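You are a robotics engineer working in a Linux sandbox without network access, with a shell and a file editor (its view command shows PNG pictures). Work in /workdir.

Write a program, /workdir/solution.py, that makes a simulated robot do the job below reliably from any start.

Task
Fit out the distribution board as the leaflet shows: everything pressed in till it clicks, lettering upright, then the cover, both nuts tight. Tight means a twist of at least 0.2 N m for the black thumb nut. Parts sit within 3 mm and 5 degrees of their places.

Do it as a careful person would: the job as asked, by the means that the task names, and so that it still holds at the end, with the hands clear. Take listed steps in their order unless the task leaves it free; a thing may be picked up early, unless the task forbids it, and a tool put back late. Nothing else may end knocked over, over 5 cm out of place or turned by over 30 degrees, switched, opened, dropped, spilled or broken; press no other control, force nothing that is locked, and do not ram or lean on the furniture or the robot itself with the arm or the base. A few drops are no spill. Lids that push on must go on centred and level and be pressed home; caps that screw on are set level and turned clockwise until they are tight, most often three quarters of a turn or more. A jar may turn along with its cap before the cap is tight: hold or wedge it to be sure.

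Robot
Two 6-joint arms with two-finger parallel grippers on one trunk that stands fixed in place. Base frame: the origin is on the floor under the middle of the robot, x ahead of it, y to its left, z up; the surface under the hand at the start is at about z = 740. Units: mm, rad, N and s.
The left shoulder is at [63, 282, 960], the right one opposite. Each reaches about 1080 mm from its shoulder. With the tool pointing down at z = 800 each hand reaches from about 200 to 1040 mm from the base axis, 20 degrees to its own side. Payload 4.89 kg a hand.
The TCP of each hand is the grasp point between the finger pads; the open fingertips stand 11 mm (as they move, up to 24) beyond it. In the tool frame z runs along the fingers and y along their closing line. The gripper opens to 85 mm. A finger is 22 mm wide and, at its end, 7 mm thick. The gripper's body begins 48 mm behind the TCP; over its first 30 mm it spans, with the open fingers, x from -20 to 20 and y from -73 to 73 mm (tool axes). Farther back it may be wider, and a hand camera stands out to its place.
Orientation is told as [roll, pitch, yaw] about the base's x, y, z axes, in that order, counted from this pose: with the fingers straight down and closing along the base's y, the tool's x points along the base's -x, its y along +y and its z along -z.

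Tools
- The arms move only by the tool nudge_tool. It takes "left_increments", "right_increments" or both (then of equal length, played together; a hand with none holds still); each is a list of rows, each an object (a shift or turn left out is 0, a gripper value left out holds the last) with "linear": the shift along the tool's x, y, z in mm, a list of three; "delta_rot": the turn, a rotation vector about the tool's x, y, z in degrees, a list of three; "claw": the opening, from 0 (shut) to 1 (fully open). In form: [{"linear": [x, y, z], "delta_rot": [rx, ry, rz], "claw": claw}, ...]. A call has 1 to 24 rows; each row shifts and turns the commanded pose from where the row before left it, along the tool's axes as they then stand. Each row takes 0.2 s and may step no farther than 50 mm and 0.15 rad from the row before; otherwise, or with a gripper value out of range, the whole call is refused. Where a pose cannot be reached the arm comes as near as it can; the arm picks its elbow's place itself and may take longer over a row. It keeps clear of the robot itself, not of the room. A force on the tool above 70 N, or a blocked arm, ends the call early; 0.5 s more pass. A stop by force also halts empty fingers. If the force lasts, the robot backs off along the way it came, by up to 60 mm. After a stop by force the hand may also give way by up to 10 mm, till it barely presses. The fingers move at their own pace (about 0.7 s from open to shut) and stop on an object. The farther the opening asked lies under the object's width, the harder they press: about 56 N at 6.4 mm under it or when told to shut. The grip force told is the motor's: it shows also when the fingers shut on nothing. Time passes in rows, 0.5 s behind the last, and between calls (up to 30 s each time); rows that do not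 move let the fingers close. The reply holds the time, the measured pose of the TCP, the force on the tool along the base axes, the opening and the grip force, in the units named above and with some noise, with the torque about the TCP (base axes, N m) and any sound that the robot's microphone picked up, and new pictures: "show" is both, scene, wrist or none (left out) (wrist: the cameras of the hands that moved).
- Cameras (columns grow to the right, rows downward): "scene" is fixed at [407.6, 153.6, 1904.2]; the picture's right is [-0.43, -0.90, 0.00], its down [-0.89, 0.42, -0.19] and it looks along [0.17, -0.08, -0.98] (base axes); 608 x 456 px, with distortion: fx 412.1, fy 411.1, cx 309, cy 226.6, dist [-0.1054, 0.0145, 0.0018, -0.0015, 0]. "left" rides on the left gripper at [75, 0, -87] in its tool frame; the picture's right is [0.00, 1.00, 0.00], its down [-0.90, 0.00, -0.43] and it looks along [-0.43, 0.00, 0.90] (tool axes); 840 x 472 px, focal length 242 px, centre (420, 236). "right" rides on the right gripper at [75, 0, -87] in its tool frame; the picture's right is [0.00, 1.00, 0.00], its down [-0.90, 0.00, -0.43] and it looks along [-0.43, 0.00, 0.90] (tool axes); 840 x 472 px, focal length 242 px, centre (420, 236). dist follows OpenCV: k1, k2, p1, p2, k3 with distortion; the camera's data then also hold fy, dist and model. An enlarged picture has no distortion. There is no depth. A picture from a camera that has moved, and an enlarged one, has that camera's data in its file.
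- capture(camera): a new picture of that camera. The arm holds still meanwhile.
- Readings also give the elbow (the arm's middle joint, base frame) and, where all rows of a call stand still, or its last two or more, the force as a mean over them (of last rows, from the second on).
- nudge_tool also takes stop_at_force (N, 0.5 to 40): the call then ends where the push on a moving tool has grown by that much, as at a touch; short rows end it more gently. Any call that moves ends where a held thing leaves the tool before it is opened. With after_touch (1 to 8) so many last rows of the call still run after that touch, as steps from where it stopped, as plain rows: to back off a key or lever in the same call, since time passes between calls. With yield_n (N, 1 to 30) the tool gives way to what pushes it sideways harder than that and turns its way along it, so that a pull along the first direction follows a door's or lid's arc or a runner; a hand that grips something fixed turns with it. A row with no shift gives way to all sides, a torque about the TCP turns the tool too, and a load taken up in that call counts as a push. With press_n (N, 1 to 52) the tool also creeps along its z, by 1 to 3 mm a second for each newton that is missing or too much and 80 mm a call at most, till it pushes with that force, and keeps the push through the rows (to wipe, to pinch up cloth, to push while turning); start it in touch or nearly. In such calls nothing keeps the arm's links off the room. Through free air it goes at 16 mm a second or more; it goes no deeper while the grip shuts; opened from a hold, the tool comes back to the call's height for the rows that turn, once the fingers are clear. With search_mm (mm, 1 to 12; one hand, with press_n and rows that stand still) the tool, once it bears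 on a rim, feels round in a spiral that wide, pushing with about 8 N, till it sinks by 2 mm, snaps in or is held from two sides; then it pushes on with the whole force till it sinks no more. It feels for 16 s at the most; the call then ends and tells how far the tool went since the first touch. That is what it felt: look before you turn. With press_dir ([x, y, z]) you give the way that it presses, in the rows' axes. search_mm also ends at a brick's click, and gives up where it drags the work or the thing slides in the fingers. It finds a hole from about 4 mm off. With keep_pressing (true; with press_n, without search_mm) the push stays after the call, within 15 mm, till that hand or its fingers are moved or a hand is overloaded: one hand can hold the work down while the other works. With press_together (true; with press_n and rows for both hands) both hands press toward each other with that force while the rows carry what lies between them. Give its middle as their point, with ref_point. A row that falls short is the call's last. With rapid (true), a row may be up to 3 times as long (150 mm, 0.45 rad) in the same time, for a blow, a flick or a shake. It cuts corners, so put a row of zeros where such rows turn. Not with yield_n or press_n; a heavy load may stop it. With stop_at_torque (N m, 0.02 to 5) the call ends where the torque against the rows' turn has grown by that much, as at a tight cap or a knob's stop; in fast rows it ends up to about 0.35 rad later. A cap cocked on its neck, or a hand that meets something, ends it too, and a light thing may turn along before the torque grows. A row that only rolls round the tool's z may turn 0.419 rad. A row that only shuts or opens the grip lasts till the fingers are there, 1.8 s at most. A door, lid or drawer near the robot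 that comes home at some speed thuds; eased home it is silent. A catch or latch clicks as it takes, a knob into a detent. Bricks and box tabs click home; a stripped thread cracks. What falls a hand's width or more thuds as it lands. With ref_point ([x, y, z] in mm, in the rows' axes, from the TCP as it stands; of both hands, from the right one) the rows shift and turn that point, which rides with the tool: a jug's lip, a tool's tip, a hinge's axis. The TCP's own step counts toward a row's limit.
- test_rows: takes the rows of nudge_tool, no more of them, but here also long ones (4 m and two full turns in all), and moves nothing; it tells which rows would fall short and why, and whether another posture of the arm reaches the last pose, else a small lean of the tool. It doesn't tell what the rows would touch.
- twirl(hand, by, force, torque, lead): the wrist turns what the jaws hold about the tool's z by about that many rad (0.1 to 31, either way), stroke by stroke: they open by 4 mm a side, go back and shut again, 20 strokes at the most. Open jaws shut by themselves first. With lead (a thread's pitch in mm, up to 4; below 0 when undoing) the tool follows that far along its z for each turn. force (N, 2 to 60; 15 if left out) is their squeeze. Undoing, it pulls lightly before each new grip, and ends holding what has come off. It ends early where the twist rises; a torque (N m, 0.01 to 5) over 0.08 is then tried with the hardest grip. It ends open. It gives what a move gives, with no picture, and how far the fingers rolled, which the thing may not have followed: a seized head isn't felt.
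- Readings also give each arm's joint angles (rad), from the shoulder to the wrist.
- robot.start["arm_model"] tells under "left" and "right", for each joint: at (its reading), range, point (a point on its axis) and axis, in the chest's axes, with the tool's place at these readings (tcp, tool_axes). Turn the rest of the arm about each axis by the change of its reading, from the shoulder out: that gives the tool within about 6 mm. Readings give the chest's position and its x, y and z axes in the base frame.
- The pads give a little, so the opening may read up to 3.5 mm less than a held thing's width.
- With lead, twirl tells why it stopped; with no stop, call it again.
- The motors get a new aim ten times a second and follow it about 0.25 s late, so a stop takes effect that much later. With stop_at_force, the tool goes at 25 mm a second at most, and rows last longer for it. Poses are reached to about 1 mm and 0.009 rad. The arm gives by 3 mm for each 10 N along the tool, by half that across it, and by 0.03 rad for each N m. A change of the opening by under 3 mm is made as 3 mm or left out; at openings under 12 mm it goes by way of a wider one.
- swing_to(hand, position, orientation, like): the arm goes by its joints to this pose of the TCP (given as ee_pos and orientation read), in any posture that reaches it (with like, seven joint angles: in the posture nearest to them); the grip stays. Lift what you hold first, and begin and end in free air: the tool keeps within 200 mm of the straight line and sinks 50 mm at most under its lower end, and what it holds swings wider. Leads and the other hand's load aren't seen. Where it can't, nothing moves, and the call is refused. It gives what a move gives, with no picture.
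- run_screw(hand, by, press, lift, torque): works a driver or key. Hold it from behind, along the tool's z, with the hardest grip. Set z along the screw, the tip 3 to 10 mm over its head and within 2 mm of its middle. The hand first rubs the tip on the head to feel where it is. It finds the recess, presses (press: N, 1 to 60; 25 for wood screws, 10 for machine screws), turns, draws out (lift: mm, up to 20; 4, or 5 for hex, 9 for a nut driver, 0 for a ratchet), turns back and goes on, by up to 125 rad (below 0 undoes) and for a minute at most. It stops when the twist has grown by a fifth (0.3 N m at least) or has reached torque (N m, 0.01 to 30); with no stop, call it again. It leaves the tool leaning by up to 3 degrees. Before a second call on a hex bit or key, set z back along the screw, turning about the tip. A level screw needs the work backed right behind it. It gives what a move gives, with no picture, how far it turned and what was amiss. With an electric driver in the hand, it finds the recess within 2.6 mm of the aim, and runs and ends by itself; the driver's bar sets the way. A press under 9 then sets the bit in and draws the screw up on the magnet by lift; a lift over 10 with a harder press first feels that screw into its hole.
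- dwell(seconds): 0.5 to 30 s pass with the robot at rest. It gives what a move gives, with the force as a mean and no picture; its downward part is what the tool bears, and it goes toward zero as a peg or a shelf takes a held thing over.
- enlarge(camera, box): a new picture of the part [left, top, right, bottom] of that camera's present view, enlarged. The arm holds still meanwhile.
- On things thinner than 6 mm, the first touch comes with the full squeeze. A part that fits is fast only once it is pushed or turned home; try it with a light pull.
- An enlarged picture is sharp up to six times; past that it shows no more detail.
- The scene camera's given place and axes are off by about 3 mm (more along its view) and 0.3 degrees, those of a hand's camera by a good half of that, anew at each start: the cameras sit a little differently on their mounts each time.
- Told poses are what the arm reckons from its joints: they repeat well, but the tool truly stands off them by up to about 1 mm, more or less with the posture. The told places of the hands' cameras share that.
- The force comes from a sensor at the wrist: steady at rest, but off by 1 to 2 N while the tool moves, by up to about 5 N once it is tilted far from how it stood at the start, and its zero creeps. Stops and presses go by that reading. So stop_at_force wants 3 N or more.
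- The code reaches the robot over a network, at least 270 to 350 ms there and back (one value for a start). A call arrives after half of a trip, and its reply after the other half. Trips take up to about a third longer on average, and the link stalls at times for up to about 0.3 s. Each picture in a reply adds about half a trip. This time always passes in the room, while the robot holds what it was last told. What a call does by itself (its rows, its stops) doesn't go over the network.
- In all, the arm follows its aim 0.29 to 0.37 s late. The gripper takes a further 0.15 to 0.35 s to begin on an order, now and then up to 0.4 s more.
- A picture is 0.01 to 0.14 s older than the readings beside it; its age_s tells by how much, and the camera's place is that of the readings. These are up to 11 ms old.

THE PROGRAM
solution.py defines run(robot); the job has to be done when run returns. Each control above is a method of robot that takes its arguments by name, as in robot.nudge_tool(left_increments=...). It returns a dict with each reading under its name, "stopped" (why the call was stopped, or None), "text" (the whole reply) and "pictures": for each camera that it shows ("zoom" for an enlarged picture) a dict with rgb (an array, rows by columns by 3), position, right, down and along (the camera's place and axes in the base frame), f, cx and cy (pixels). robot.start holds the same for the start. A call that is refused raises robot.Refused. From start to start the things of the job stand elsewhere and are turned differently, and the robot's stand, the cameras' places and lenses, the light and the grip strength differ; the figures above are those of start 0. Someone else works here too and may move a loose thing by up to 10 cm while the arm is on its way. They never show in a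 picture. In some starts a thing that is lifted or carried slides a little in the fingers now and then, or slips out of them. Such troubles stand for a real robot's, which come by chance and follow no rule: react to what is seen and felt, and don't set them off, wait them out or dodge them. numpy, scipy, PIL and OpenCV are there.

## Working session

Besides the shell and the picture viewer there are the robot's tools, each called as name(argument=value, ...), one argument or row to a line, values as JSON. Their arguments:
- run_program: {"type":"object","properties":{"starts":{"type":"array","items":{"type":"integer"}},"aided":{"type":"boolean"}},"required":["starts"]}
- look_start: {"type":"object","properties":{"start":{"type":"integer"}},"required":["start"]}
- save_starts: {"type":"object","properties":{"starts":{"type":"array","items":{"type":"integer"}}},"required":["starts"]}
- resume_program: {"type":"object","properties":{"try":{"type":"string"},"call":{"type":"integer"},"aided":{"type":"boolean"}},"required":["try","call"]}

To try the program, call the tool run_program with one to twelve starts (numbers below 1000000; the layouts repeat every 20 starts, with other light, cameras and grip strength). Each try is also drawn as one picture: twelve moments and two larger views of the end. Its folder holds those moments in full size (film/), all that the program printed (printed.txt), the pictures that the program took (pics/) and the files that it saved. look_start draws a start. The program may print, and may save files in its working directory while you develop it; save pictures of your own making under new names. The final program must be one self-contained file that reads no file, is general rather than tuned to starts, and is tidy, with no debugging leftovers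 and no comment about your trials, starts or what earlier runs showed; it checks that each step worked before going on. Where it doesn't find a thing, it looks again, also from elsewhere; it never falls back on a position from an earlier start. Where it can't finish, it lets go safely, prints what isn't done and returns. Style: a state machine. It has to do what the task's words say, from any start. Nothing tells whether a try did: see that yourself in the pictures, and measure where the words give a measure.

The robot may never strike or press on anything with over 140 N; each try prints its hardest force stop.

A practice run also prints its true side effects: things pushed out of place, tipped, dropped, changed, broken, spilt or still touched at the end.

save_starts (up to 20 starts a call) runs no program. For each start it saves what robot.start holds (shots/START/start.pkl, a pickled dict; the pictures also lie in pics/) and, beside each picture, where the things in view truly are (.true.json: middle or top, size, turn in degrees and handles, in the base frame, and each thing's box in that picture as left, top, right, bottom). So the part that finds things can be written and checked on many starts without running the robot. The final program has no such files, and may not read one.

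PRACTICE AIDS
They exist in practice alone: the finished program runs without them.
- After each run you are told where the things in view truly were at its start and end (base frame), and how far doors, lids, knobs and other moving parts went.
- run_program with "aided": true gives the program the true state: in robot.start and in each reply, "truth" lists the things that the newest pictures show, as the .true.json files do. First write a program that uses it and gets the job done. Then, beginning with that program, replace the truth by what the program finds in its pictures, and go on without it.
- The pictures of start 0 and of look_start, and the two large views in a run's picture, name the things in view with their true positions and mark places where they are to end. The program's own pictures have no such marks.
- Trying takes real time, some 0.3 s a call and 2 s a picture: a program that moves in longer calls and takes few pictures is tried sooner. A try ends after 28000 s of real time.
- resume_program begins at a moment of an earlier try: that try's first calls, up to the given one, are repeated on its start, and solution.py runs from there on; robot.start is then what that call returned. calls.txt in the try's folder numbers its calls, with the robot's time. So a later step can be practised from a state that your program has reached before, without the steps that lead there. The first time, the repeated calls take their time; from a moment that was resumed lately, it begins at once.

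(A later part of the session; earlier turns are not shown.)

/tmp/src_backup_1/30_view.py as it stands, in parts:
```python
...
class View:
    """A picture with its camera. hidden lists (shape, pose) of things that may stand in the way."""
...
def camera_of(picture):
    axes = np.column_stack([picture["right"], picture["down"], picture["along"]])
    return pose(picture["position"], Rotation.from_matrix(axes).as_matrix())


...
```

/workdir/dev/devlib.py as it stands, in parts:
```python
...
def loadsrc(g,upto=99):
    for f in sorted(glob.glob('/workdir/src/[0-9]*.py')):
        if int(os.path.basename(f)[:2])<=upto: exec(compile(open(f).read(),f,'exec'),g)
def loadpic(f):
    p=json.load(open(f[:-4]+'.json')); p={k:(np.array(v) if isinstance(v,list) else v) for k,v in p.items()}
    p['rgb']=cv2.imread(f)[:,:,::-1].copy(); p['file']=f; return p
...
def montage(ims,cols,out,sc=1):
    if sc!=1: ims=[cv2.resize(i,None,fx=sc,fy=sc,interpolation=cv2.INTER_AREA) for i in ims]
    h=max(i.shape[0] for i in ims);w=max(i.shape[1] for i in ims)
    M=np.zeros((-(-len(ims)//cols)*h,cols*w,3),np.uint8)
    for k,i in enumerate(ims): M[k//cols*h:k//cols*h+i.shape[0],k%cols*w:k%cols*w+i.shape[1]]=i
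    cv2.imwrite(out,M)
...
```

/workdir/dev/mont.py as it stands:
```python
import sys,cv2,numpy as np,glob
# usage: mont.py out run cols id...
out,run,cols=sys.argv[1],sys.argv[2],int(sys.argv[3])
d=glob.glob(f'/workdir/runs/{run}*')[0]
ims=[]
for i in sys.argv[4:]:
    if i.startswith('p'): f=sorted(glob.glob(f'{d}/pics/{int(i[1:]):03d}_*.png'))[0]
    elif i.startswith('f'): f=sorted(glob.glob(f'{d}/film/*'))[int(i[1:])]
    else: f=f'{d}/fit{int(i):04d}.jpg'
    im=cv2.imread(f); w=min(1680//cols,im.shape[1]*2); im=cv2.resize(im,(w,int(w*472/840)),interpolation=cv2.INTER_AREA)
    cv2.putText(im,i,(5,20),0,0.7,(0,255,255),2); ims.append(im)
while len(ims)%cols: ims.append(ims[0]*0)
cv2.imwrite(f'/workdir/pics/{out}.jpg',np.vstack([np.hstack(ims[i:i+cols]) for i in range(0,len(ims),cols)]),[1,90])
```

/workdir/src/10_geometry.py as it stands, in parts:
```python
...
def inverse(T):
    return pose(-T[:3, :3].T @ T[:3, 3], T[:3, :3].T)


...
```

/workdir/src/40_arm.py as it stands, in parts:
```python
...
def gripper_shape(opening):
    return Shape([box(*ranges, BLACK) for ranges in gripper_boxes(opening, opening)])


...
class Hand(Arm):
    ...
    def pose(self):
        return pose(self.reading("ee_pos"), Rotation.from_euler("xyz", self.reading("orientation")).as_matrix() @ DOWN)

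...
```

View /workdir/pics/m1.jpg

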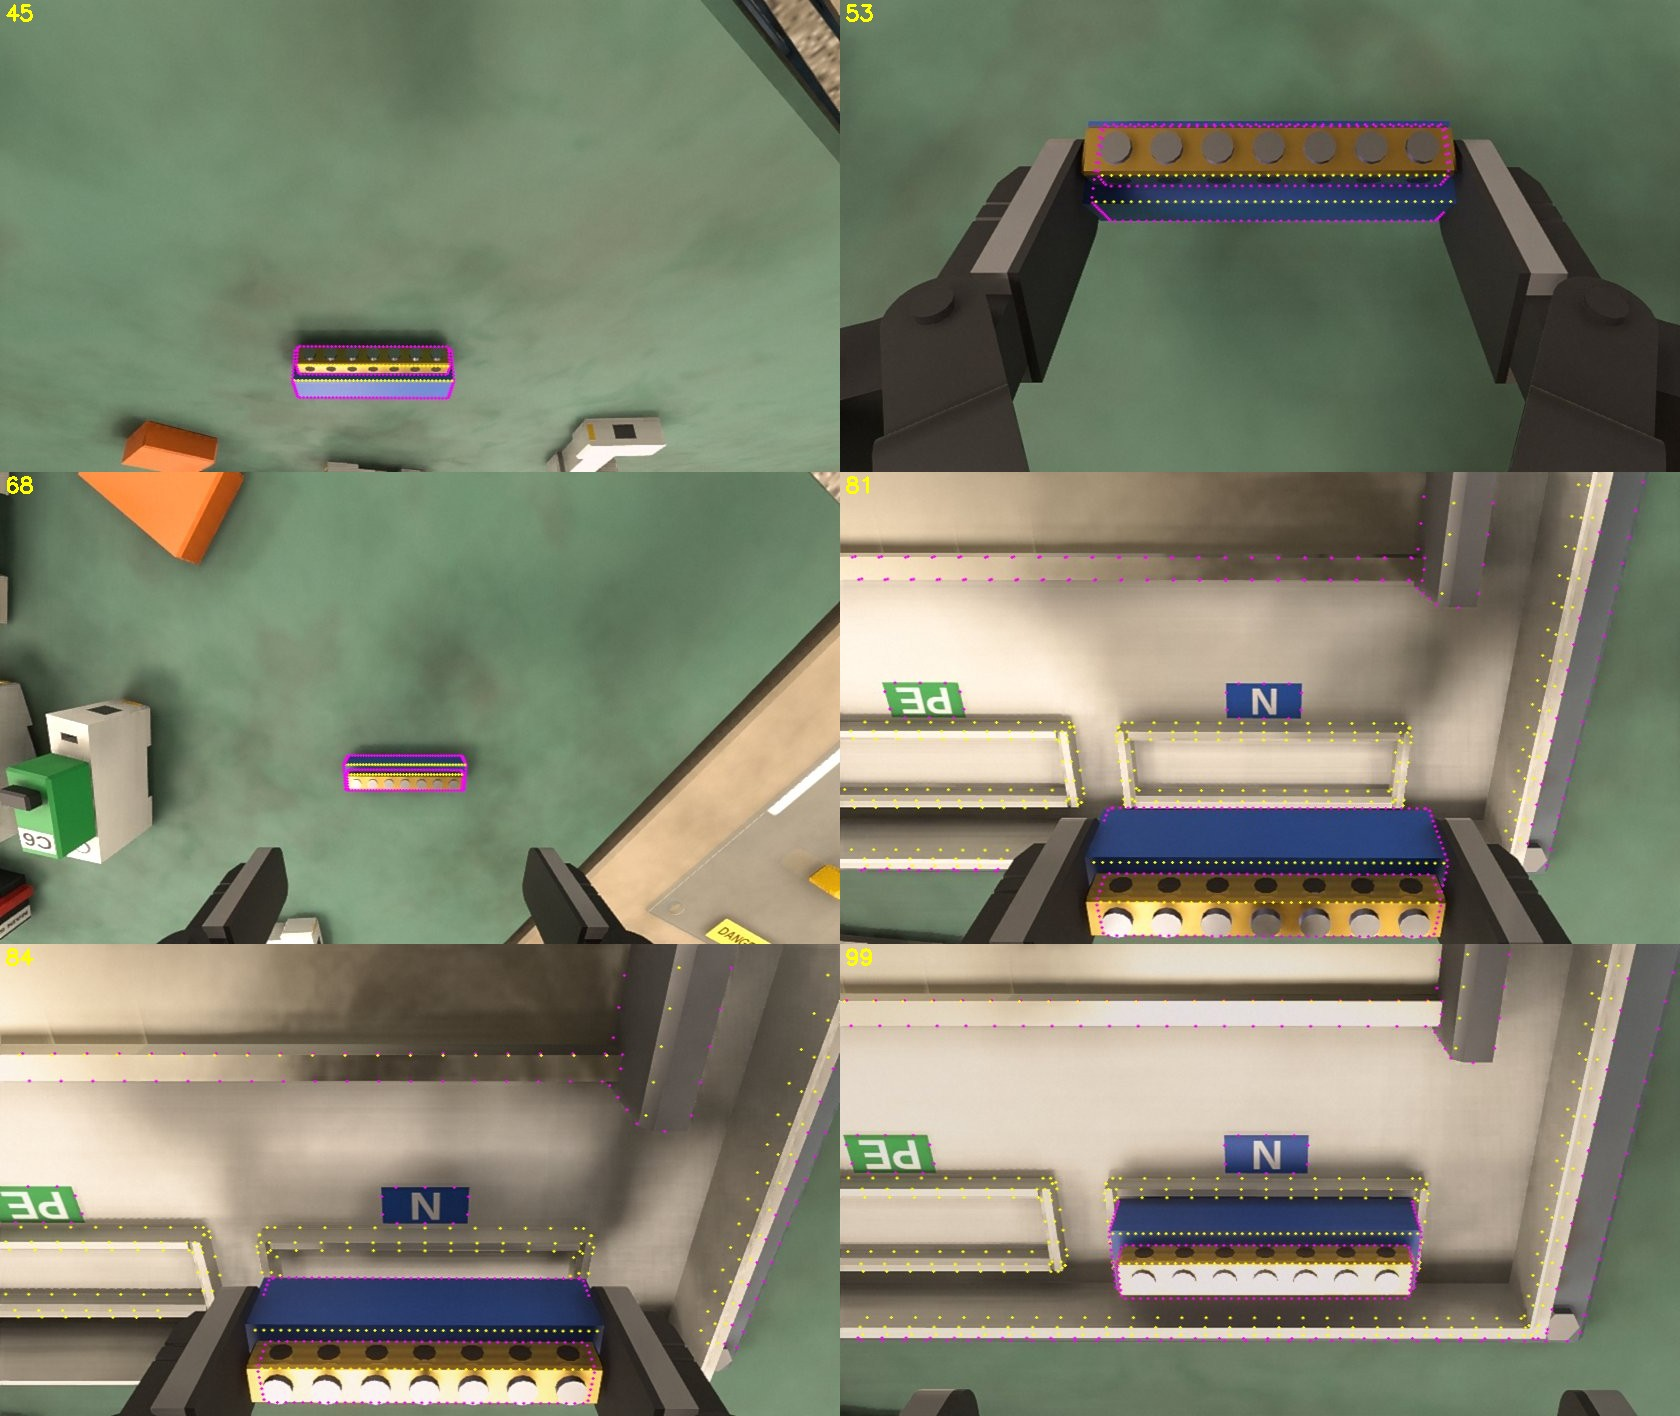

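```bash
cd /workdir && sed -n 330,680p runs/009_start0/printed.txt | grep -v "fit see_" | cut -c1-200 | head -120
```

```text
== insert [surge cartridge] t=833 call=433 real=633
   > left [705.3  43.5 847.7] F [ 0.  -0.7 -0.7] M [ 0.1  -0.02  0.  ] w 44.8 ['stopped in row 10 (left hand): touch']
   height [ 0.34  0.05 13.62] rot [-0.07 -0.34 -0.09] F [ 0.  -0.7 -0.7]
   height [ 0.34  0.05 13.62] rot [-0.07 -0.34 -0.09] F [ 0.  -0.7 -0.7]
== insert [surge cartridge] t=850 call=444 real=648
   > left [704.7  43.9 852.7] F [-0.1 -0.2  0.1] M [0.02 0.   0.03] w 44.8 ['stopped in row 10 (left hand): touch']
   height [-0.24 -0.15 14.1 ] rot [ 0.16 -0.17 -0.  ] F [-0.1 -0.2  0.1]
   height [-0.24 -0.15 14.1 ] rot [ 0.16 -0.17 -0.  ] F [-0.1 -0.2  0.1]
== insert [surge cartridge] t=866 call=455 real=662
   > left [704.8  42.9 852.8] F [-0.8 -0.7 -1. ] M [ 0.07 -0.11  0.07] w 44.8 ['stopped in row 10 (left hand): touch']
   height [ 0.47  0.1  14.21] rot [0.1  0.   0.02] F [-0.8 -0.7 -1. ]
   height [ 0.47  0.1  14.21] rot [0.1  0.   0.02] F [-0.8 -0.7 -1. ]
== put_aside [surge cartridge] t=883 call=465 real=675
== set_down [surge cartridge] t=883 call=465 real=675
   > left [625.9 234.4 907.4] F [-0.2 -0.5  0. ] M [0.08 0.   0.02] w 0.0 ['heard: thud', 'stopped in row 6 (left hand): the held thing left the tool; the commanded pose is now the measured one']
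!! EXC Dropped  ['set_down:1787', 'travel:1565', 'go:1071', 'follow:1064', 'send:1057', '_note2:1974', 'note:1053']
== after_drop [surge cartridge] t=885 call=466 real=676
== choose [surge cartridge] t=886 call=467 real=677
== seek [surge cartridge] t=886 call=467 real=677
   fit review pic470 r55 q 0.15 n 239 moved [ 1.06 -0.13 -0.08] rot [-0.19  0.19  0.52] sd [0.55 0.55 2.06]
   fit review pic470 r55 q 0.13 n 148 moved [ 0.06 -2.41 -0.65] rot [-0.22  0.01  0.46] sd [0.59 0.53 2.02]
    [] LOST []
== choose [surge cartridge] t=894 call=472 real=685
== identify [surge cartridge] t=894 call=472 real=685
   fit refind pic474 r33 q 0.97 n 86 moved [-0.2   0.86 -0.34] rot [ 0.32 -0.14  0.16] sd [0.31 0.39 0.76]
   mark None
   mark None
   mark False
   mark True
   mark None
   mark False
   mark None
   mark None
== plan [surge cartridge] t=898 call=474 real=687
   move surge cartridge at [654. 205. 762.] left w17/31 tilt 40>50 twist 0 cost 7.7 tip [ 0.  -3.8 18.8] to [765. 320.]
== approach [surge cartridge] t=898 call=474 real=688
   fit refind pic476 r33 q 0.94 n 201 moved [0.72 1.07 1.9 ] rot [ 0.38 -0.28 -0.02] sd [0.22 0.51 0.39]
== grasp [surge cartridge] t=902 call=476 real=691
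   gripped 17.2 55.5 [-0.7 -0.4  2.5]
== set_down [surge cartridge] t=916 call=482 real=699
   > left [771.7 334.2 775.7] F [-0.1  0.3  1.3] M [ 0.04 -0.03  0.07] w 17.2 ['stopped in row 6 (left hand): touch']
== choose [surge cartridge] t=933 call=490 real=711
== plan [surge cartridge] t=933 call=490 real=711
   move surge cartridge at [765. 321. 762.] left w45/59 tilt 0>0 twist 0.0 cost 2.4 tip [ 3.  0. 25.] to seat
== approach [surge cartridge] t=933 call=490 real=712
   fit refind pic493 r33 q 1.00 n 207 moved [ 0.06 -1.09  0.07] rot [ 0.06 -0.19  0.45] sd [0.14 0.1  0.42]
== grasp [surge cartridge] t=940 call=493 real=715
   gripped 44.8 54.4 [-0.2 -0.7  0.7]
== bring [surge cartridge] t=959 call=503 real=726
== insert [surge cartridge] t=964 call=507 real=731
   > left [704.6  41.3 837.5] F [ 0.6 -1.2 -0.8] M [0.13 0.04 0.05] w 44.8 ['stopped in row 11 (left hand): touch']
   height [ 0.03 -0.11 13.54] rot [ 0.29  0.07 -0.09] F [ 0.6 -1.2 -0.8]
   height [ 0.03 -0.11 13.54] rot [ 0.29  0.07 -0.09] F [ 0.6 -1.2 -0.8]
== insert [surge cartridge] t=981 call=518 real=745
   > left [705.   41.2 837.8] F [ 0.7 -1.3 -0.1] M [ 0.01  0.06 -0.01] w 44.8 ['stopped in row 9 (left hand): touch']
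   height [ 0.01 -0.05 14.17] rot [0.06 0.02 0.16] F [ 0.7 -1.3 -0.1]
   height [ 0.01 -0.05 14.17] rot [0.06 0.02 0.16] F [ 0.7 -1.3 -0.1]
== insert [surge cartridge] t=995 call=527 real=757
   > left [704.9  40.9 837.9] F [ 0.7 -0.8  0.4] M [ 0.14 -0.06  0.05] w 44.8 ['stopped in row 9 (left hand): touch']
   height [ 0.74  0.02 14.09] rot [ 0.01 -0.24 -0.03] F [ 0.7 -0.8  0.4]
   height [ 0.74  0.02 14.09] rot [ 0.01 -0.24 -0.03] F [ 0.7 -0.8  0.4]
== put_aside [surge cartridge] t=1011 call=537 real=771
== set_down [surge cartridge] t=1011 call=537 real=771
   > left [769.4 320.8 787.3] F [ 0.1 -0.1 -0.4] M [0. 0. 0.] w 44.8 ['stopped in row 8 (left hand): touch']
== choose [surge cartridge] t=1028 call=546 real=783
== plan [surge cartridge] t=1028 call=546 real=783
   move surge cartridge at [765. 321. 762.] left w45/59 tilt 0>0 twist 0.0 cost 2.3 tip [ 3.  0. 25.] to seat
== approach [surge cartridge] t=1028 call=546 real=784
   fit refind pic549 r33 q 0.98 n 207 moved [0.02 0.19 0.43] rot [ 0.22 -0.39  0.19] sd [0.14 0.06 0.37]
== grasp [surge cartridge] t=1032 call=549 real=787
   gripped 44.8 55.9 [-0.2 -0.1  0.4]
== bring [surge cartridge] t=1046 call=555 real=795
== insert [surge cartridge] t=1052 call=559 real=801
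   > left [705.   42.5 837.3] F [ 1.4 -0.8 -0.5] M [0.04 0.02 0.03] w 44.8 ['stopped in row 10 (left hand): touch']
   height [-0.09 -0.04 14.11] rot [-0.09  0.04  0.17] F [ 1.4 -0.8 -0.5]
   height [-0.09 -0.04 14.11] rot [-0.09  0.04  0.17] F [ 1.4 -0.8 -0.5]
== insert [surge cartridge] t=1068 call=570 real=816
   > left [704.7  42.4 836.7] F [-0.3 -0.9 -0.2] M [ 0.05 -0.07  0.02] w 44.8 ['stopped in row 10 (left hand): touch']
   height [-0.14 -0.05 13.35] rot [0.12 0.32 0.23] F [-0.3 -0.9 -0.2]
   height [-0.14 -0.05 13.35] rot [0.12 0.32 0.23] F [-0.3 -0.9 -0.2]
== insert [surge cartridge] t=1085 call=581 real=831
   > left [704.7  42.7 836.2] F [ 0.6 -0.2  0.2] M [-0.08  0.09  0.03] w 44.8 ['stopped in row 11 (left hand): touch']
   height [-0.11 -0.24 12.54] rot [0.   0.11 0.13] F [ 0.6 -0.2  0.2]
   height [-0.11 -0.24 12.54] rot [0.   0.11 0.13] F [ 0.6 -0.2  0.2]
== put_aside [surge cartridge] t=1097 call=587 real=841
== set_down [surge cartridge] t=1097 call=587 real=841
   > left [769.2 320.4 786.2] F [ 0.5 -0.3  0.3] M [0.09 0.04 0.03] w 44.8 ['stopped in row 8 (left hand): touch']
== choose [surge cartridge] t=1114 call=596 real=857
== plan [surge cartridge] t=1114 call=596 real=857
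   move surge cartridge at [765. 320. 762.] left w45/59 tilt 0>0 twist 0.0 cost 2.3 tip [ 3.  0. 25.] to seat
== approach [surge cartridge] t=1114 call=596 real=857
   fit refind pic599 r33 q 0.98 n 207 moved [0.31 0.42 0.56] rot [ 0.18 -0.24  0.15] sd [0.13 0.06 0.37]
== grasp [surge cartridge] t=1118 call=599 real=860
   gripped 44.8 55.3 [ 0.3 -0.5  0.5]
== bring [surge cartridge] t=1136 call=609 real=872
== insert [surge cartridge] t=1143 call=613 real=878
   > left [705.1  41.7 841.3] F [-0.1 -1.3 -1.1] M [ 0.15 -0.05  0.05] w 44.8 ['stopped in row 10 (left hand): touch']
   height [-0.19  0.13 13.79] rot [-0.14  0.1  -0.1 ] F [-0.1 -1.3 -1.1]
   height [-0.19  0.13 13.79] rot [-0.14  0.1  -0.1 ] F [-0.1 -1.3 -1.1]
== insert [surge cartridge] t=1156 call=621 real=891
   > left [704.8  41.4 841.7] F [ 0.4 -0.8  0.1] M [0.06 0.11 0.04] w 44.8 ['stopped in row 10 (left hand): touch']
   height [ 0.   -0.18 14.05] rot [ 0.06  0.35 -0.09] F [ 0.4 -0.8  0.1]
   height [ 0.   -0.18 14.05] rot [ 0.06  0.35 -0.09] F [ 0.4 -0.8  0.1]
== insert [surge cartridge] t=1169 call=629 real=904
   > left [704.9  41.3 841.5] F [ 0.6 -1.9 -1.2] M [0.24 0.07 0.03] w 44.8 ['stopped in row 10 (left hand): touch']
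   height [ 0.11 -0.17 14.06] rot [-0.04  0.17  0.27] F [ 0.6 -1.9 -1.2]
   height [ 0.11 -0.17 14.06] rot [-0.04  0.17  0.27] F [ 0.6 -1.9 -1.2]
== put_aside [surge cartridge] t=1186 call=639 real=919
== set_down [surge cartridge] t=1186 call=639 real=919
   > left [769.6 320.4 791.2] F [-0.1  0.1  0.7] M [-0.02  0.04  0.04] w 44.8 ['stopped in row 9 (left hand): touch']
== choose [surge cartridge] t=1202 call=648 real=933
== plan [surge cartridge] t=1202 call=648 real=933
   move surge cartridge at [765. 320. 762.] left w45/59 tilt 0>0 twist 0.0 cost 2.3 tip [ 3.  0. 25.] to seat
== approach [surge cartridge] t=1202 call=648 real=933
   fit refind pic651 r33 q 0.98 n 207 moved [-0.43  0.31  0.36] rot [ 0.19 -0.29  0.06] sd [0.13 0.06 0.37]
== grasp [surge cartridge] t=1206 call=651 real=936
   gripped 44.8 54.6 [ 0.6 -0.5  0.5]
== bring [surge cartridge] t=1220 call=657 real=945
== insert [surge cartridge] t=1226 call=661 real=952
   > left [705.   42.8 838.3] F [-0.4 -1.9  0.8] M [ 0.04  0.   -0.02] w 44.8 ['stopped in row 9 (left hand): touch']
```

```bash
cd /workdir && python3 dev/mont.py m1 009 2 312 325 328 336 379 382; ls dev; python3 -c "
import json
for t in json.load(open('shots/0/pics/000_scene.true.json')) if isinstance(json.load(open('shots/0/pics/000_scene.true.json')),list) else json.load(open('shots/0/pics/000_scene.true.json'))['things']: print(t)
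" | cut -c1-260
```

```text
a.txt
b.txt
build.sh
bundle.py
c.txt
dbg.py
devlib.py
grip.py
hooks.py
label.py
meas1.py
meas2.py
meas3.py
meas4.py
meas5.py
meas6.py
mont.py
p1.py
p2.py
p3.py
p4.py
p5.py
probe_lib.py
stats.py
t.py
tfind.py
tplan.py
tri.py
{'name': 'board cover', 'centre': [597.0, -326.0, 773.0], 'size': [230.0, 186.0, 65.0], 'yaw': 31.0, 'tilt': 0, 'foot_top_z': [740.0, 805.0], 'box': [378, 136, 476, 222]}
{'name': 'neutral bar', 'centre': [871.0, 434.0, 748.0], 'size': [70.0, 16.0, 26.0], 'yaw': 87.0, 'tilt': 90, 'foot_top_z': [740.0, 756.0], 'box': [141, 194, 167, 211]}
{'name': 'earth bar', 'centre': [832.0, 291.0, 748.0], 'size': [70.0, 16.0, 26.0], 'yaw': 97.0, 'tilt': 90, 'foot_top_z': [740.0, 756.0], 'box': [192, 183, 217, 203]}
{'name': 'main switch', 'centre': [744.0, 237.0, 758.0], 'size': [36.0, 82.0, 73.0], 'yaw': 101.0, 'tilt': 90, 'foot_top_z': [740.0, 776.0], 'box': [218, 191, 251, 224]}
{'name': 'surge base', 'centre': [689.0, 441.0, 749.0], 'size': [18.0, 82.0, 44.0], 'yaw': -146.0, 'tilt': 90, 'foot_top_z': [740.0, 758.0]}
{'name': 'surge cartridge', 'centre': [439.0, 302.0, 749.0], 'size': [17.0, 45.0, 44.0], 'yaw': 78.0, 'tilt': 90, 'foot_top_z': [740.0, 757.0], 'box': [245, 308, 265, 329]}
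{'name': 'earth leakage trip', 'centre': [947.0, 352.0, 758.0], 'size': [36.0, 82.0, 73.0], 'yaw': -63.0, 'tilt': 90, 'foot_top_z': [740.0, 776.0], 'box': [153, 154, 187, 183]}
{'name': 'green breaker', 'centre': [590.0, 315.0, 777.0], 'size': [18.0, 82.0, 73.0], 'yaw': -77.0, 'tilt': 0, 'foot_top_z': [740.0, 813.0], 'box': [217, 257, 241, 285]}
{'name': 'red breaker', 'centre': [572.0, 186.0, 777.0], 'size': [18.0, 82.0, 73.0], 'yaw': -85.0, 'tilt': 0, 'foot_top_z': [740.0, 813.0], 'box': [262, 242, 283, 272]}
{'name': 'blue breaker', 'centre': [500.0, 229.0, 777.0], 'size': [18.0, 82.0, 73.0], 'yaw': -87.0, 'tilt': 0, 'foot_top_z': [740.0, 813.0], 'box': [259, 272, 280, 301]}
{'name': 'yellow breaker', 'centre': [612.0, 255.0, 777.0], 'size': [18.0, 82.0, 73.0], 'yaw': -69.0, 'tilt': 0, 'foot_top_z': [740.0, 813.0], 'box': [238, 250, 258, 267]}
{'name': 'comb busbar', 'centre': [915.0, -333.0, 750.0], 'size': [86.0, 34.0, 20.0], 'yaw': 46.0, 'tilt': 0, 'foot_top_z': [740.0, 760.0], 'box': [365, 78, 393, 95]}
{'name': 'black thumb nut', 'centre': [806.0, -369.0, 748.0], 'size': [26.0, 26.0, 16.0], 'yaw': -50.0, 'tilt': 0, 'foot_top_z': [740.0, 756.0]}
{'name': 'black thumb nut', 'centre': [837.0, -305.0, 748.0], 'size': [26.0, 26.0, 16.0], 'yaw': -104.0, 'tilt': 0, 'foot_top_z': [740.0, 756.0], 'box': [379, 106, 388, 115]}
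{'name': 'board leaflet', 'centre': [950.0, -29.0, 873.0], 'size': [420.0, 193.0, 265.0], 'yaw': -96.0, 'tilt': 0, 'foot_top_z': [740.0, 1005.0], 'box': [191, 27, 362, 165]}
```

View /workdir/pics/m1.jpg

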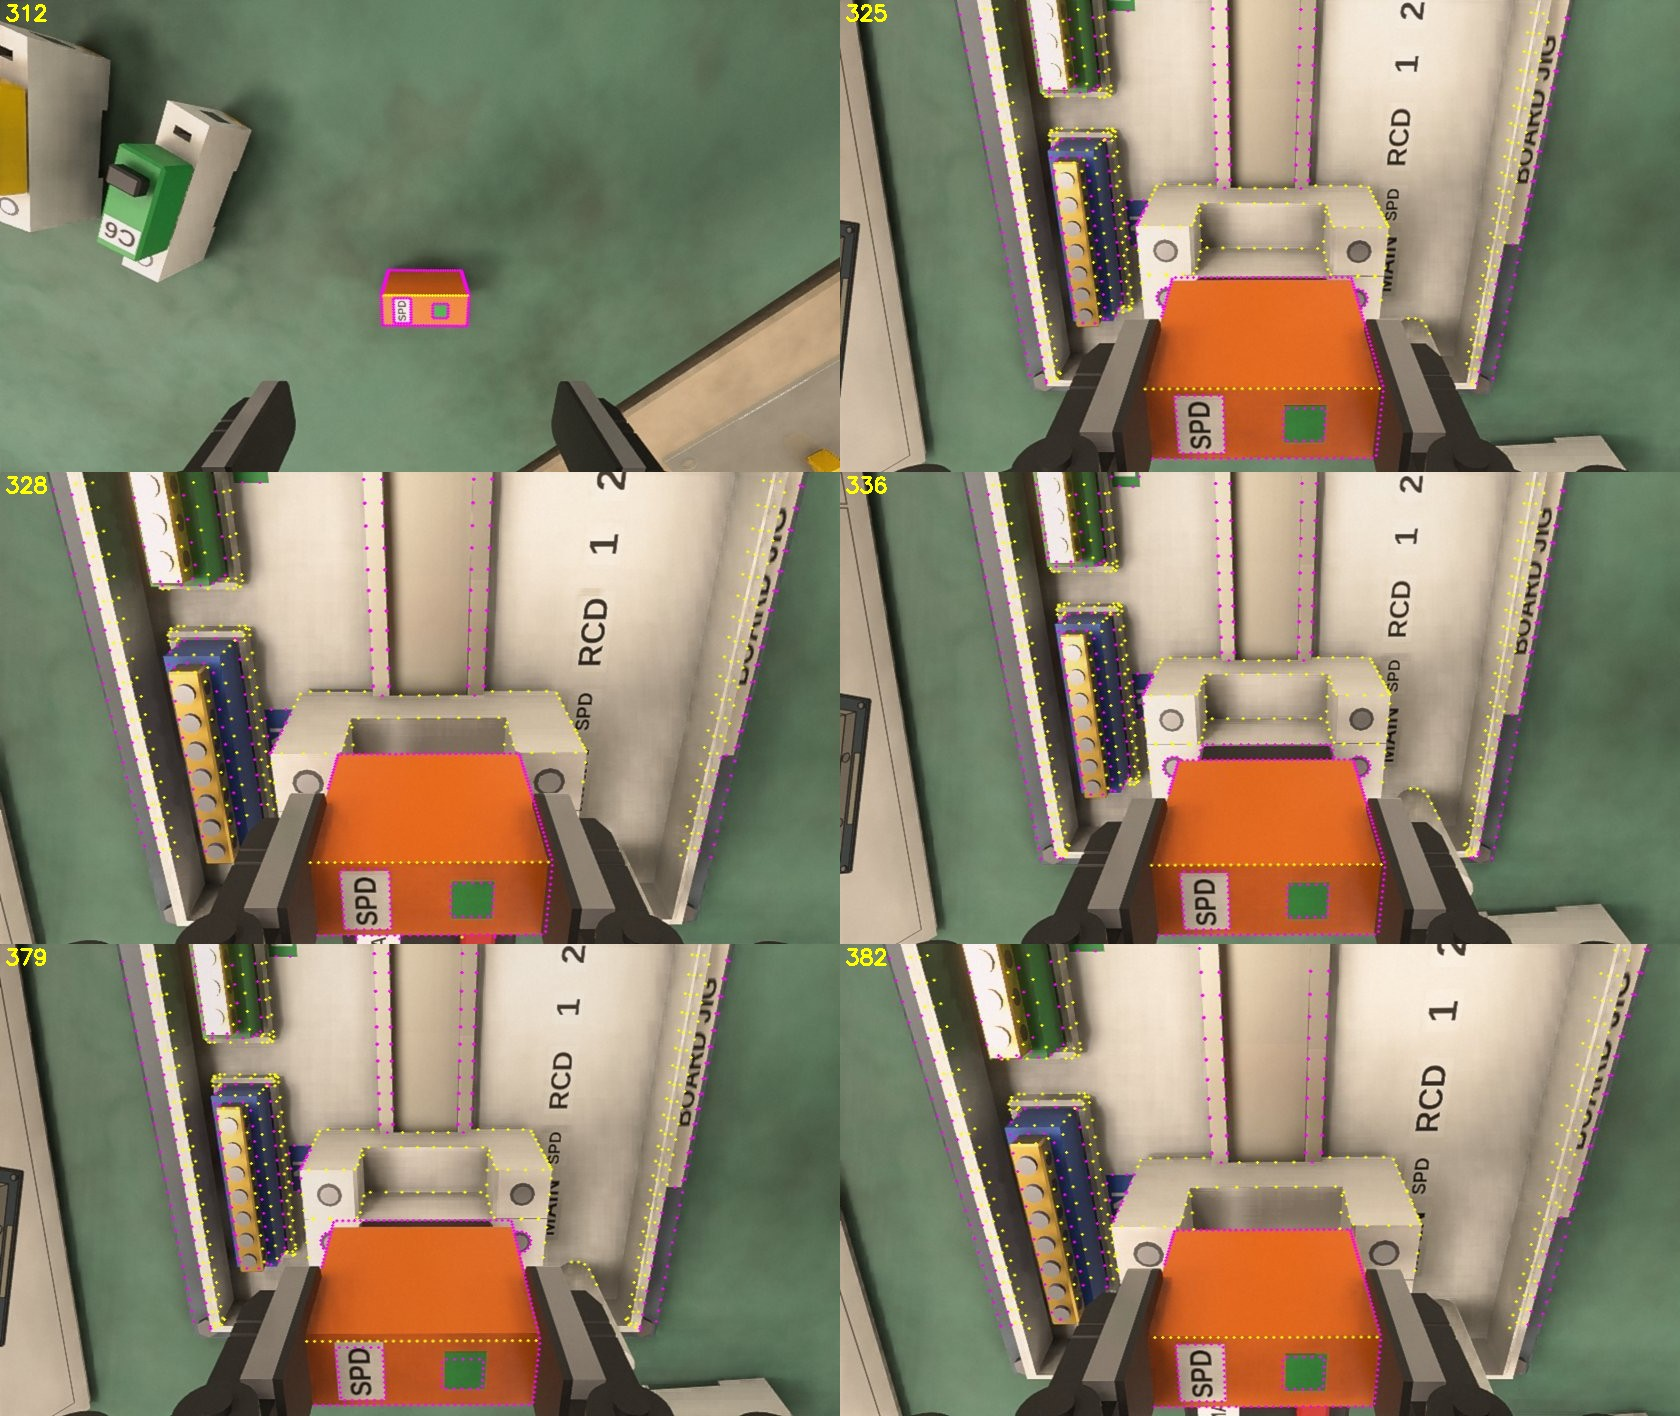

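```bash
cd /workdir && cat dev/bundle.py dev/tri.py | head -120; cat dev/devlib.py; cat runs/009_start0/pics/027_zoom.json; ls pics | head -100
```

```text
from devlib import *; loadsrc(globals(),30)
class PShape(Shape):
    def __init__(self,solids):
        super().__init__(solids); self.edges=self.along_edges(np.clip(self.radius/22,1,6)); self.edge_points=self.edges[0]
    def along_edges(self,step):
        step=min(step,3.0)
        rec=[];base=0
        for s in self.solids:
            for a,b in s.edges:
                n=max(1,round(np.linalg.norm(s.points[b]-s.points[a])/step))
                rec+=[(base+a,base+b,(i+.5)/n) for i in range(n)]
            base+=len(s.points)
        rec=np.array(rec);self.a,self.b,self.t=rec[:,0].astype(int),rec[:,1].astype(int),rec[:,2:]
        P=self.at(self.points);keep=self.depth_inside(P).max(1)<0.15
        self.a,self.b,self.t=self.a[keep],self.b[keep],self.t[keep]
        return P[keep],unit(self.points[self.b]-self.points[self.a])
    def at(self,pts): return pts[self.a]*(1-self.t)+pts[self.b]*self.t
def bundle(build,d,obs,fixed=(),windows=(2.5,1.5,1,0.7,0.5,0.5),sd=1.0,camsd=(1.5,0.2),name='m',show=6,cols=2,sc=1):
    """obs: list of [view,T]; every view has its own pose of the shape"""
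    d=dict(d);d0=dict(d);keys=[k for k in d if k not in fixed];nk=len(keys)
    T0=[o[1] for o in obs]
    for o in obs:
        sh=PShape(build(d)); o[1]=fit(sh,o[1],[o[0]],slack(3,1.5),(4,2.5,1.5)).T
    for win in windows:
        sh=PShape(build(d))
        D=[]
        for k in keys:
            e=dict(d);e[k]+=0.01;D.append((sh.at(np.vstack([s.points for s in build(e)]))-sh.edge_points)/0.01)
        n=nk+6*len(obs);Js=[];rs=[];ws=[]
        for i,(v,T) in enumerate(obs):
            l=outline(v,sh,T);off,w=find_edges(l,T,win);pts,_,nr=l.place(T)
            J6=edge_slopes(v,pts,nr,carry(T,sh.centre));J=np.zeros((len(off),n));J[:,nk+6*i:nk+6*i+6]=J6
            for j in range(nk): J[:,j]=(J6[:,:3]*(D[j][l.index]@T[:3,:3].T)).sum(1)
            s=np.hypot(0.35,0.25*win*v.scale(T[:3,3]));Js.append(J/s);rs.append(off/s);ws.append(w)
        J=np.vstack(Js);r=np.concatenate(rs);w0=np.concatenate(ws)
        Pm=np.zeros((n,n));m=np.zeros(n)
        Pm[:nk,:nk]=np.eye(nk)/sd**2;m[:nk]=[d[k]-d0[k] for k in keys]
        for i,(v,T) in enumerate(obs):
            s=slice(nk+6*i,nk+6*i+6);Pm[s,s]=slack(*camsd)
            m[s]=np.r_[carry(T,sh.centre)-carry(T0[i],sh.centre),rotvec(T[:3,:3]@T0[i][:3,:3].T)]
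        x=np.zeros(n)
        for wd in(3,2,1.5,1,1,1):
            w=0.25*w0/(1+((r-J@x)/wd)**2)**2;H=J.T*w@J+Pm;x=np.linalg.solve(H,J.T@(w*r)-Pm@m)
        for j,k in enumerate(keys): d[k]+=x[j]
        for i,o in enumerate(obs): o[1]=nudged(o[1],x[nk+6*i:nk+6*i+6],carry(o[1],sh.centre))
    S=np.sqrt(np.diag(np.linalg.inv(H)))
    print(name,', '.join(f'{k}={d[k]:.2f}({S[j]:.2f})' for j,k in enumerate(keys)))
    sh=PShape(build(d))
    print('  view offsets',' '.join(str(np.round(o[1][:3,3]-T0[i][:3,3],1)) for i,o in enumerate(obs[:8])))
    montage([draw(globals(),v,[(sh,T)]) for v,T in obs[:show]],cols,f'/workdir/pics/{name}.png',sc)
    return d
def mk(p): return View(p,camera_of(p))
# triangulate hand-picked board points
from devlib import *; loadsrc(globals(),30)
P=zooms('../runs/004_start0')[-3:]+zooms('../runs/002_start0')[-1:]
V=[View(p,camera_of(p)) for p in P]
off=[(0,0),(924,0),(0,519),(924,519)]
def tri(name,*obs):
    A=np.zeros((3,3));b=np.zeros(3)
    for k,u,v in obs:
        px=np.array([[839-(u-off[k][0])/1.1,471-(v-off[k][1])/1.1]])
        d=V[k].rays(px)[0];M=np.eye(3)-np.outer(d,d);A+=M;b+=M@V[k].eye
    p=np.linalg.solve(A,b);print(name,p,' board:',np.array([-(p[1]),p[0]-685,p[2]-740]))
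tri('jig front right top',(0,692,426),(1,1668,437),(3,1679,980))
tri('jig front left top',(0,192,426),(1,1050,435),(3,1108,979))
tri('jig back right',(0,692,13),(3,1694,590))
tri('rim back right',(0,671,29),(1,1551,110),(2,355,609),(3,1655,594))
tri('rim back left',(1,1184,109),(2,117,898),(3,1246,593))
tri('tray front right',(0,673,403),(1,1629,377),(3,1631,941))
tri('lip front right',(1,1620,363),(3,1616,926))
tri('stud right',(0,678,371),(1,1614,238),(2,606,591),(3,1559,846))
tri('stud left',(0,194,372),(1,1097,236),(2,483,930),(3,1084,847))
tri('post right top',(0,668,364),(1,1604,262),(2,602,613))
tri('stop right front outer top',(0,624,256),(1,1543,237),(3,1581,794))
tri('stop right back inner top',(0,612,174),(1,1515,181),(2,439,652),(3,1577,706))
tri('stop left front outer',(0,257,257),(1,1183,235),(3,1221,790))
tri('rail back left',(0,283,183),(1,1217,203),(3,1275,723))
tri('rail front left',(0,283,252),(1,1206,254),(3,1257,787))
tri('pocket N back left',(0,278,63),(1,1233,136),(3,1303,624))
tri('pocket N front right',(0,429,109),(1,1357,161),(3,1437,662))
tri('pocket PE front right',(0,603,108),(1,1506,162),(3,1597,662))
tri('N label',(0,356,123),(1,1291,174),(2,289,830),(3,1366,674))
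tri('PE label',(0,528,123),(1,1442,174),(2,369,710),(3,1527,674))
tri('label 1',(0,476,317),(1,1398,316),(2,524,791),(3,1443,856))
tri('label 4',(0,579,317),(1,1509,317),(2,551,722))
tri('jig label fl',(0,339,421),(1,1232,430),(3,1271,975))
tri('jig label br',(1,1484,408),(3,1506,953))
import glob,json,os,pickle,sys,time
import cv2,numpy as np
def loadsrc(g,upto=99):
    for f in sorted(glob.glob('/workdir/src/[0-9]*.py')):
        if int(os.path.basename(f)[:2])<=upto: exec(compile(open(f).read(),f,'exec'),g)
def loadpic(f):
    p=json.load(open(f[:-4]+'.json')); p={k:(np.array(v) if isinstance(v,list) else v) for k,v in p.items()}
    p['rgb']=cv2.imread(f)[:,:,::-1].copy(); p['file']=f; return p
def zooms(d): return [loadpic(f) for f in sorted(glob.glob(d+'/pics/*zoom.png'))]
def truth(i):
    seen={}
    for c in ['scene','left','right']:
        for t in json.load(open(f'/workdir/shots/{i}/pics/000_{c}.true.json'))['things']:
            seen[(t['name'],tuple(t['centre']))]=t
    return list(seen.values())
def draw(g,view,things,im=None,k=1,col=(255,0,255)):
    if im is None: im=cv2.resize(view.rgb[:,:,::-1],None,fx=k,fy=k,interpolation=cv2.INTER_CUBIC)
    for j,(sh,T) in enumerate(things):
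        l=g['outline'](view,sh,T,[t for i,t in enumerate(things) if i!=j])
        if len(l.points)==0: continue
        for p,s in zip(l.place(T)[1],l.strong):
            q=((p+0.5)*k-0.5)*16
            cv2.circle(im,(int(q[0]),int(q[1])),16,col if s else (0,255,255),-1,cv2.LINE_AA,4)
    return im
def montage(ims,cols,out,sc=1):
    if sc!=1: ims=[cv2.resize(i,None,fx=sc,fy=sc,interpolation=cv2.INTER_AREA) for i in ims]
    h=max(i.shape[0] for i in ims);w=max(i.shape[1] for i in ims)
    M=np.zeros((-(-len(ims)//cols)*h,cols*w,3),np.uint8)
    for k,i in enumerate(ims): M[k//cols*h:k//cols*h+i.shape[0],k%cols*w:k%cols*w+i.shape[1]]=i
    cv2.imwrite(out,M)
np.set_printoptions(suppress=True,precision=2,linewidth=170)
{"position": [365.0, -41.1, 1066.3], "right": [-0.0003, 1.0, 0.0017], "down": [0.3848, -0.0014, 0.923], "along": [0.923, 0.0009, -0.3848], "f": 483.1, "cx": 420.0, "cy": 392.0, "age_s": 0.046}bar.png
base.png
board.png
breaker.png
bus.png
cart.png
cover.png
lay0.png
lay1.png
m.png
m1.jpg
m2.png
main.png
scenes0.png
scenes12.png
scenes18.png
scenes6.png
```

```bash
cd /workdir && cat > dev/rv.py <<'EOF'
from devlib import *
loadsrc(globals(),55)
def rundir(run): return glob.glob(f'/workdir/runs/{run}*')[0]
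def states(run):
    out=[];f=open(rundir(run)+'/states.pkl','rb')
    while True:
        try: out.append(pickle.load(f))
        except EOFError: return out
class RV:
    def __init__(s,run):
        d=rundir(run); s.d=d
        s.files=sorted(glob.glob(d+'/pics/*zoom.png'),key=lambda f:int(os.path.basename(f).split('_')[0]))
        calls=[l.split() for l in open(d+'/calls.txt')]
        s.calls=[int(c[0]) for c in calls if c[3]=='enlarge']
        s.st=states(run)
        s.meta={}
        if os.path.exists(d+'/views.pkl'):
            f=open(d+'/views.pkl','rb')
            while True:
                try: m=pickle.load(f); s.meta[m['call']]=m
                except EOFError: break
            s.calls=sorted(s.meta)
    def state(s,call): return [x for x in s.st if x['calls']<call][-1]
    def view(s,call,side=0,opening=85):
        p=loadpic(s.files[s.calls.index(call)+len(s.files)-len(s.calls)])
        if call in s.meta:
            m=s.meta[call]; v=View(p,m['camera'],[(gripper_shape(round(m['opening'])),m['pose'])]); v.tool=m['pose']; v.meta=m; return v
        cam=camera_of(p); st=loadpic(s.d+f'/pics/000_{["left","right"][side]}.png')
        mount=pose((75,0,-87),np.array([[0,1,0],[-0.9,0,-0.43],[-0.43,0,0.9]]).T); mount[:3,:3]=Rotation.from_matrix(mount[:3,:3]).as_matrix()
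        tool=cam@inverse(mount)
        v=View(p,cam@s.st[-1]['cal'][side],[(gripper_shape(round(opening)),tool)]); v.tool=tool; return v
EOF
cd dev && python3 -c "
from rv import *
r=RV('009')
ims=[]
for c,box in [(35,(200,60,640,300)),(53,(200,60,640,300)),(81,(200,232,640,472)),(99,(200,180,640,420)),(108,(200,60,640,300)),(153,(200,232,640,472))]:
    v=r.view(c); ims.append(cv2.resize(v.rgb[box[1]:box[3],box[0]:box[2],::-1],None,fx=1.9,fy=1.9,interpolation=cv2.INTER_CUBIC))
montage(ims,2,'/workdir/pics/m1.jpg')
"
```

```text
(no output)
```

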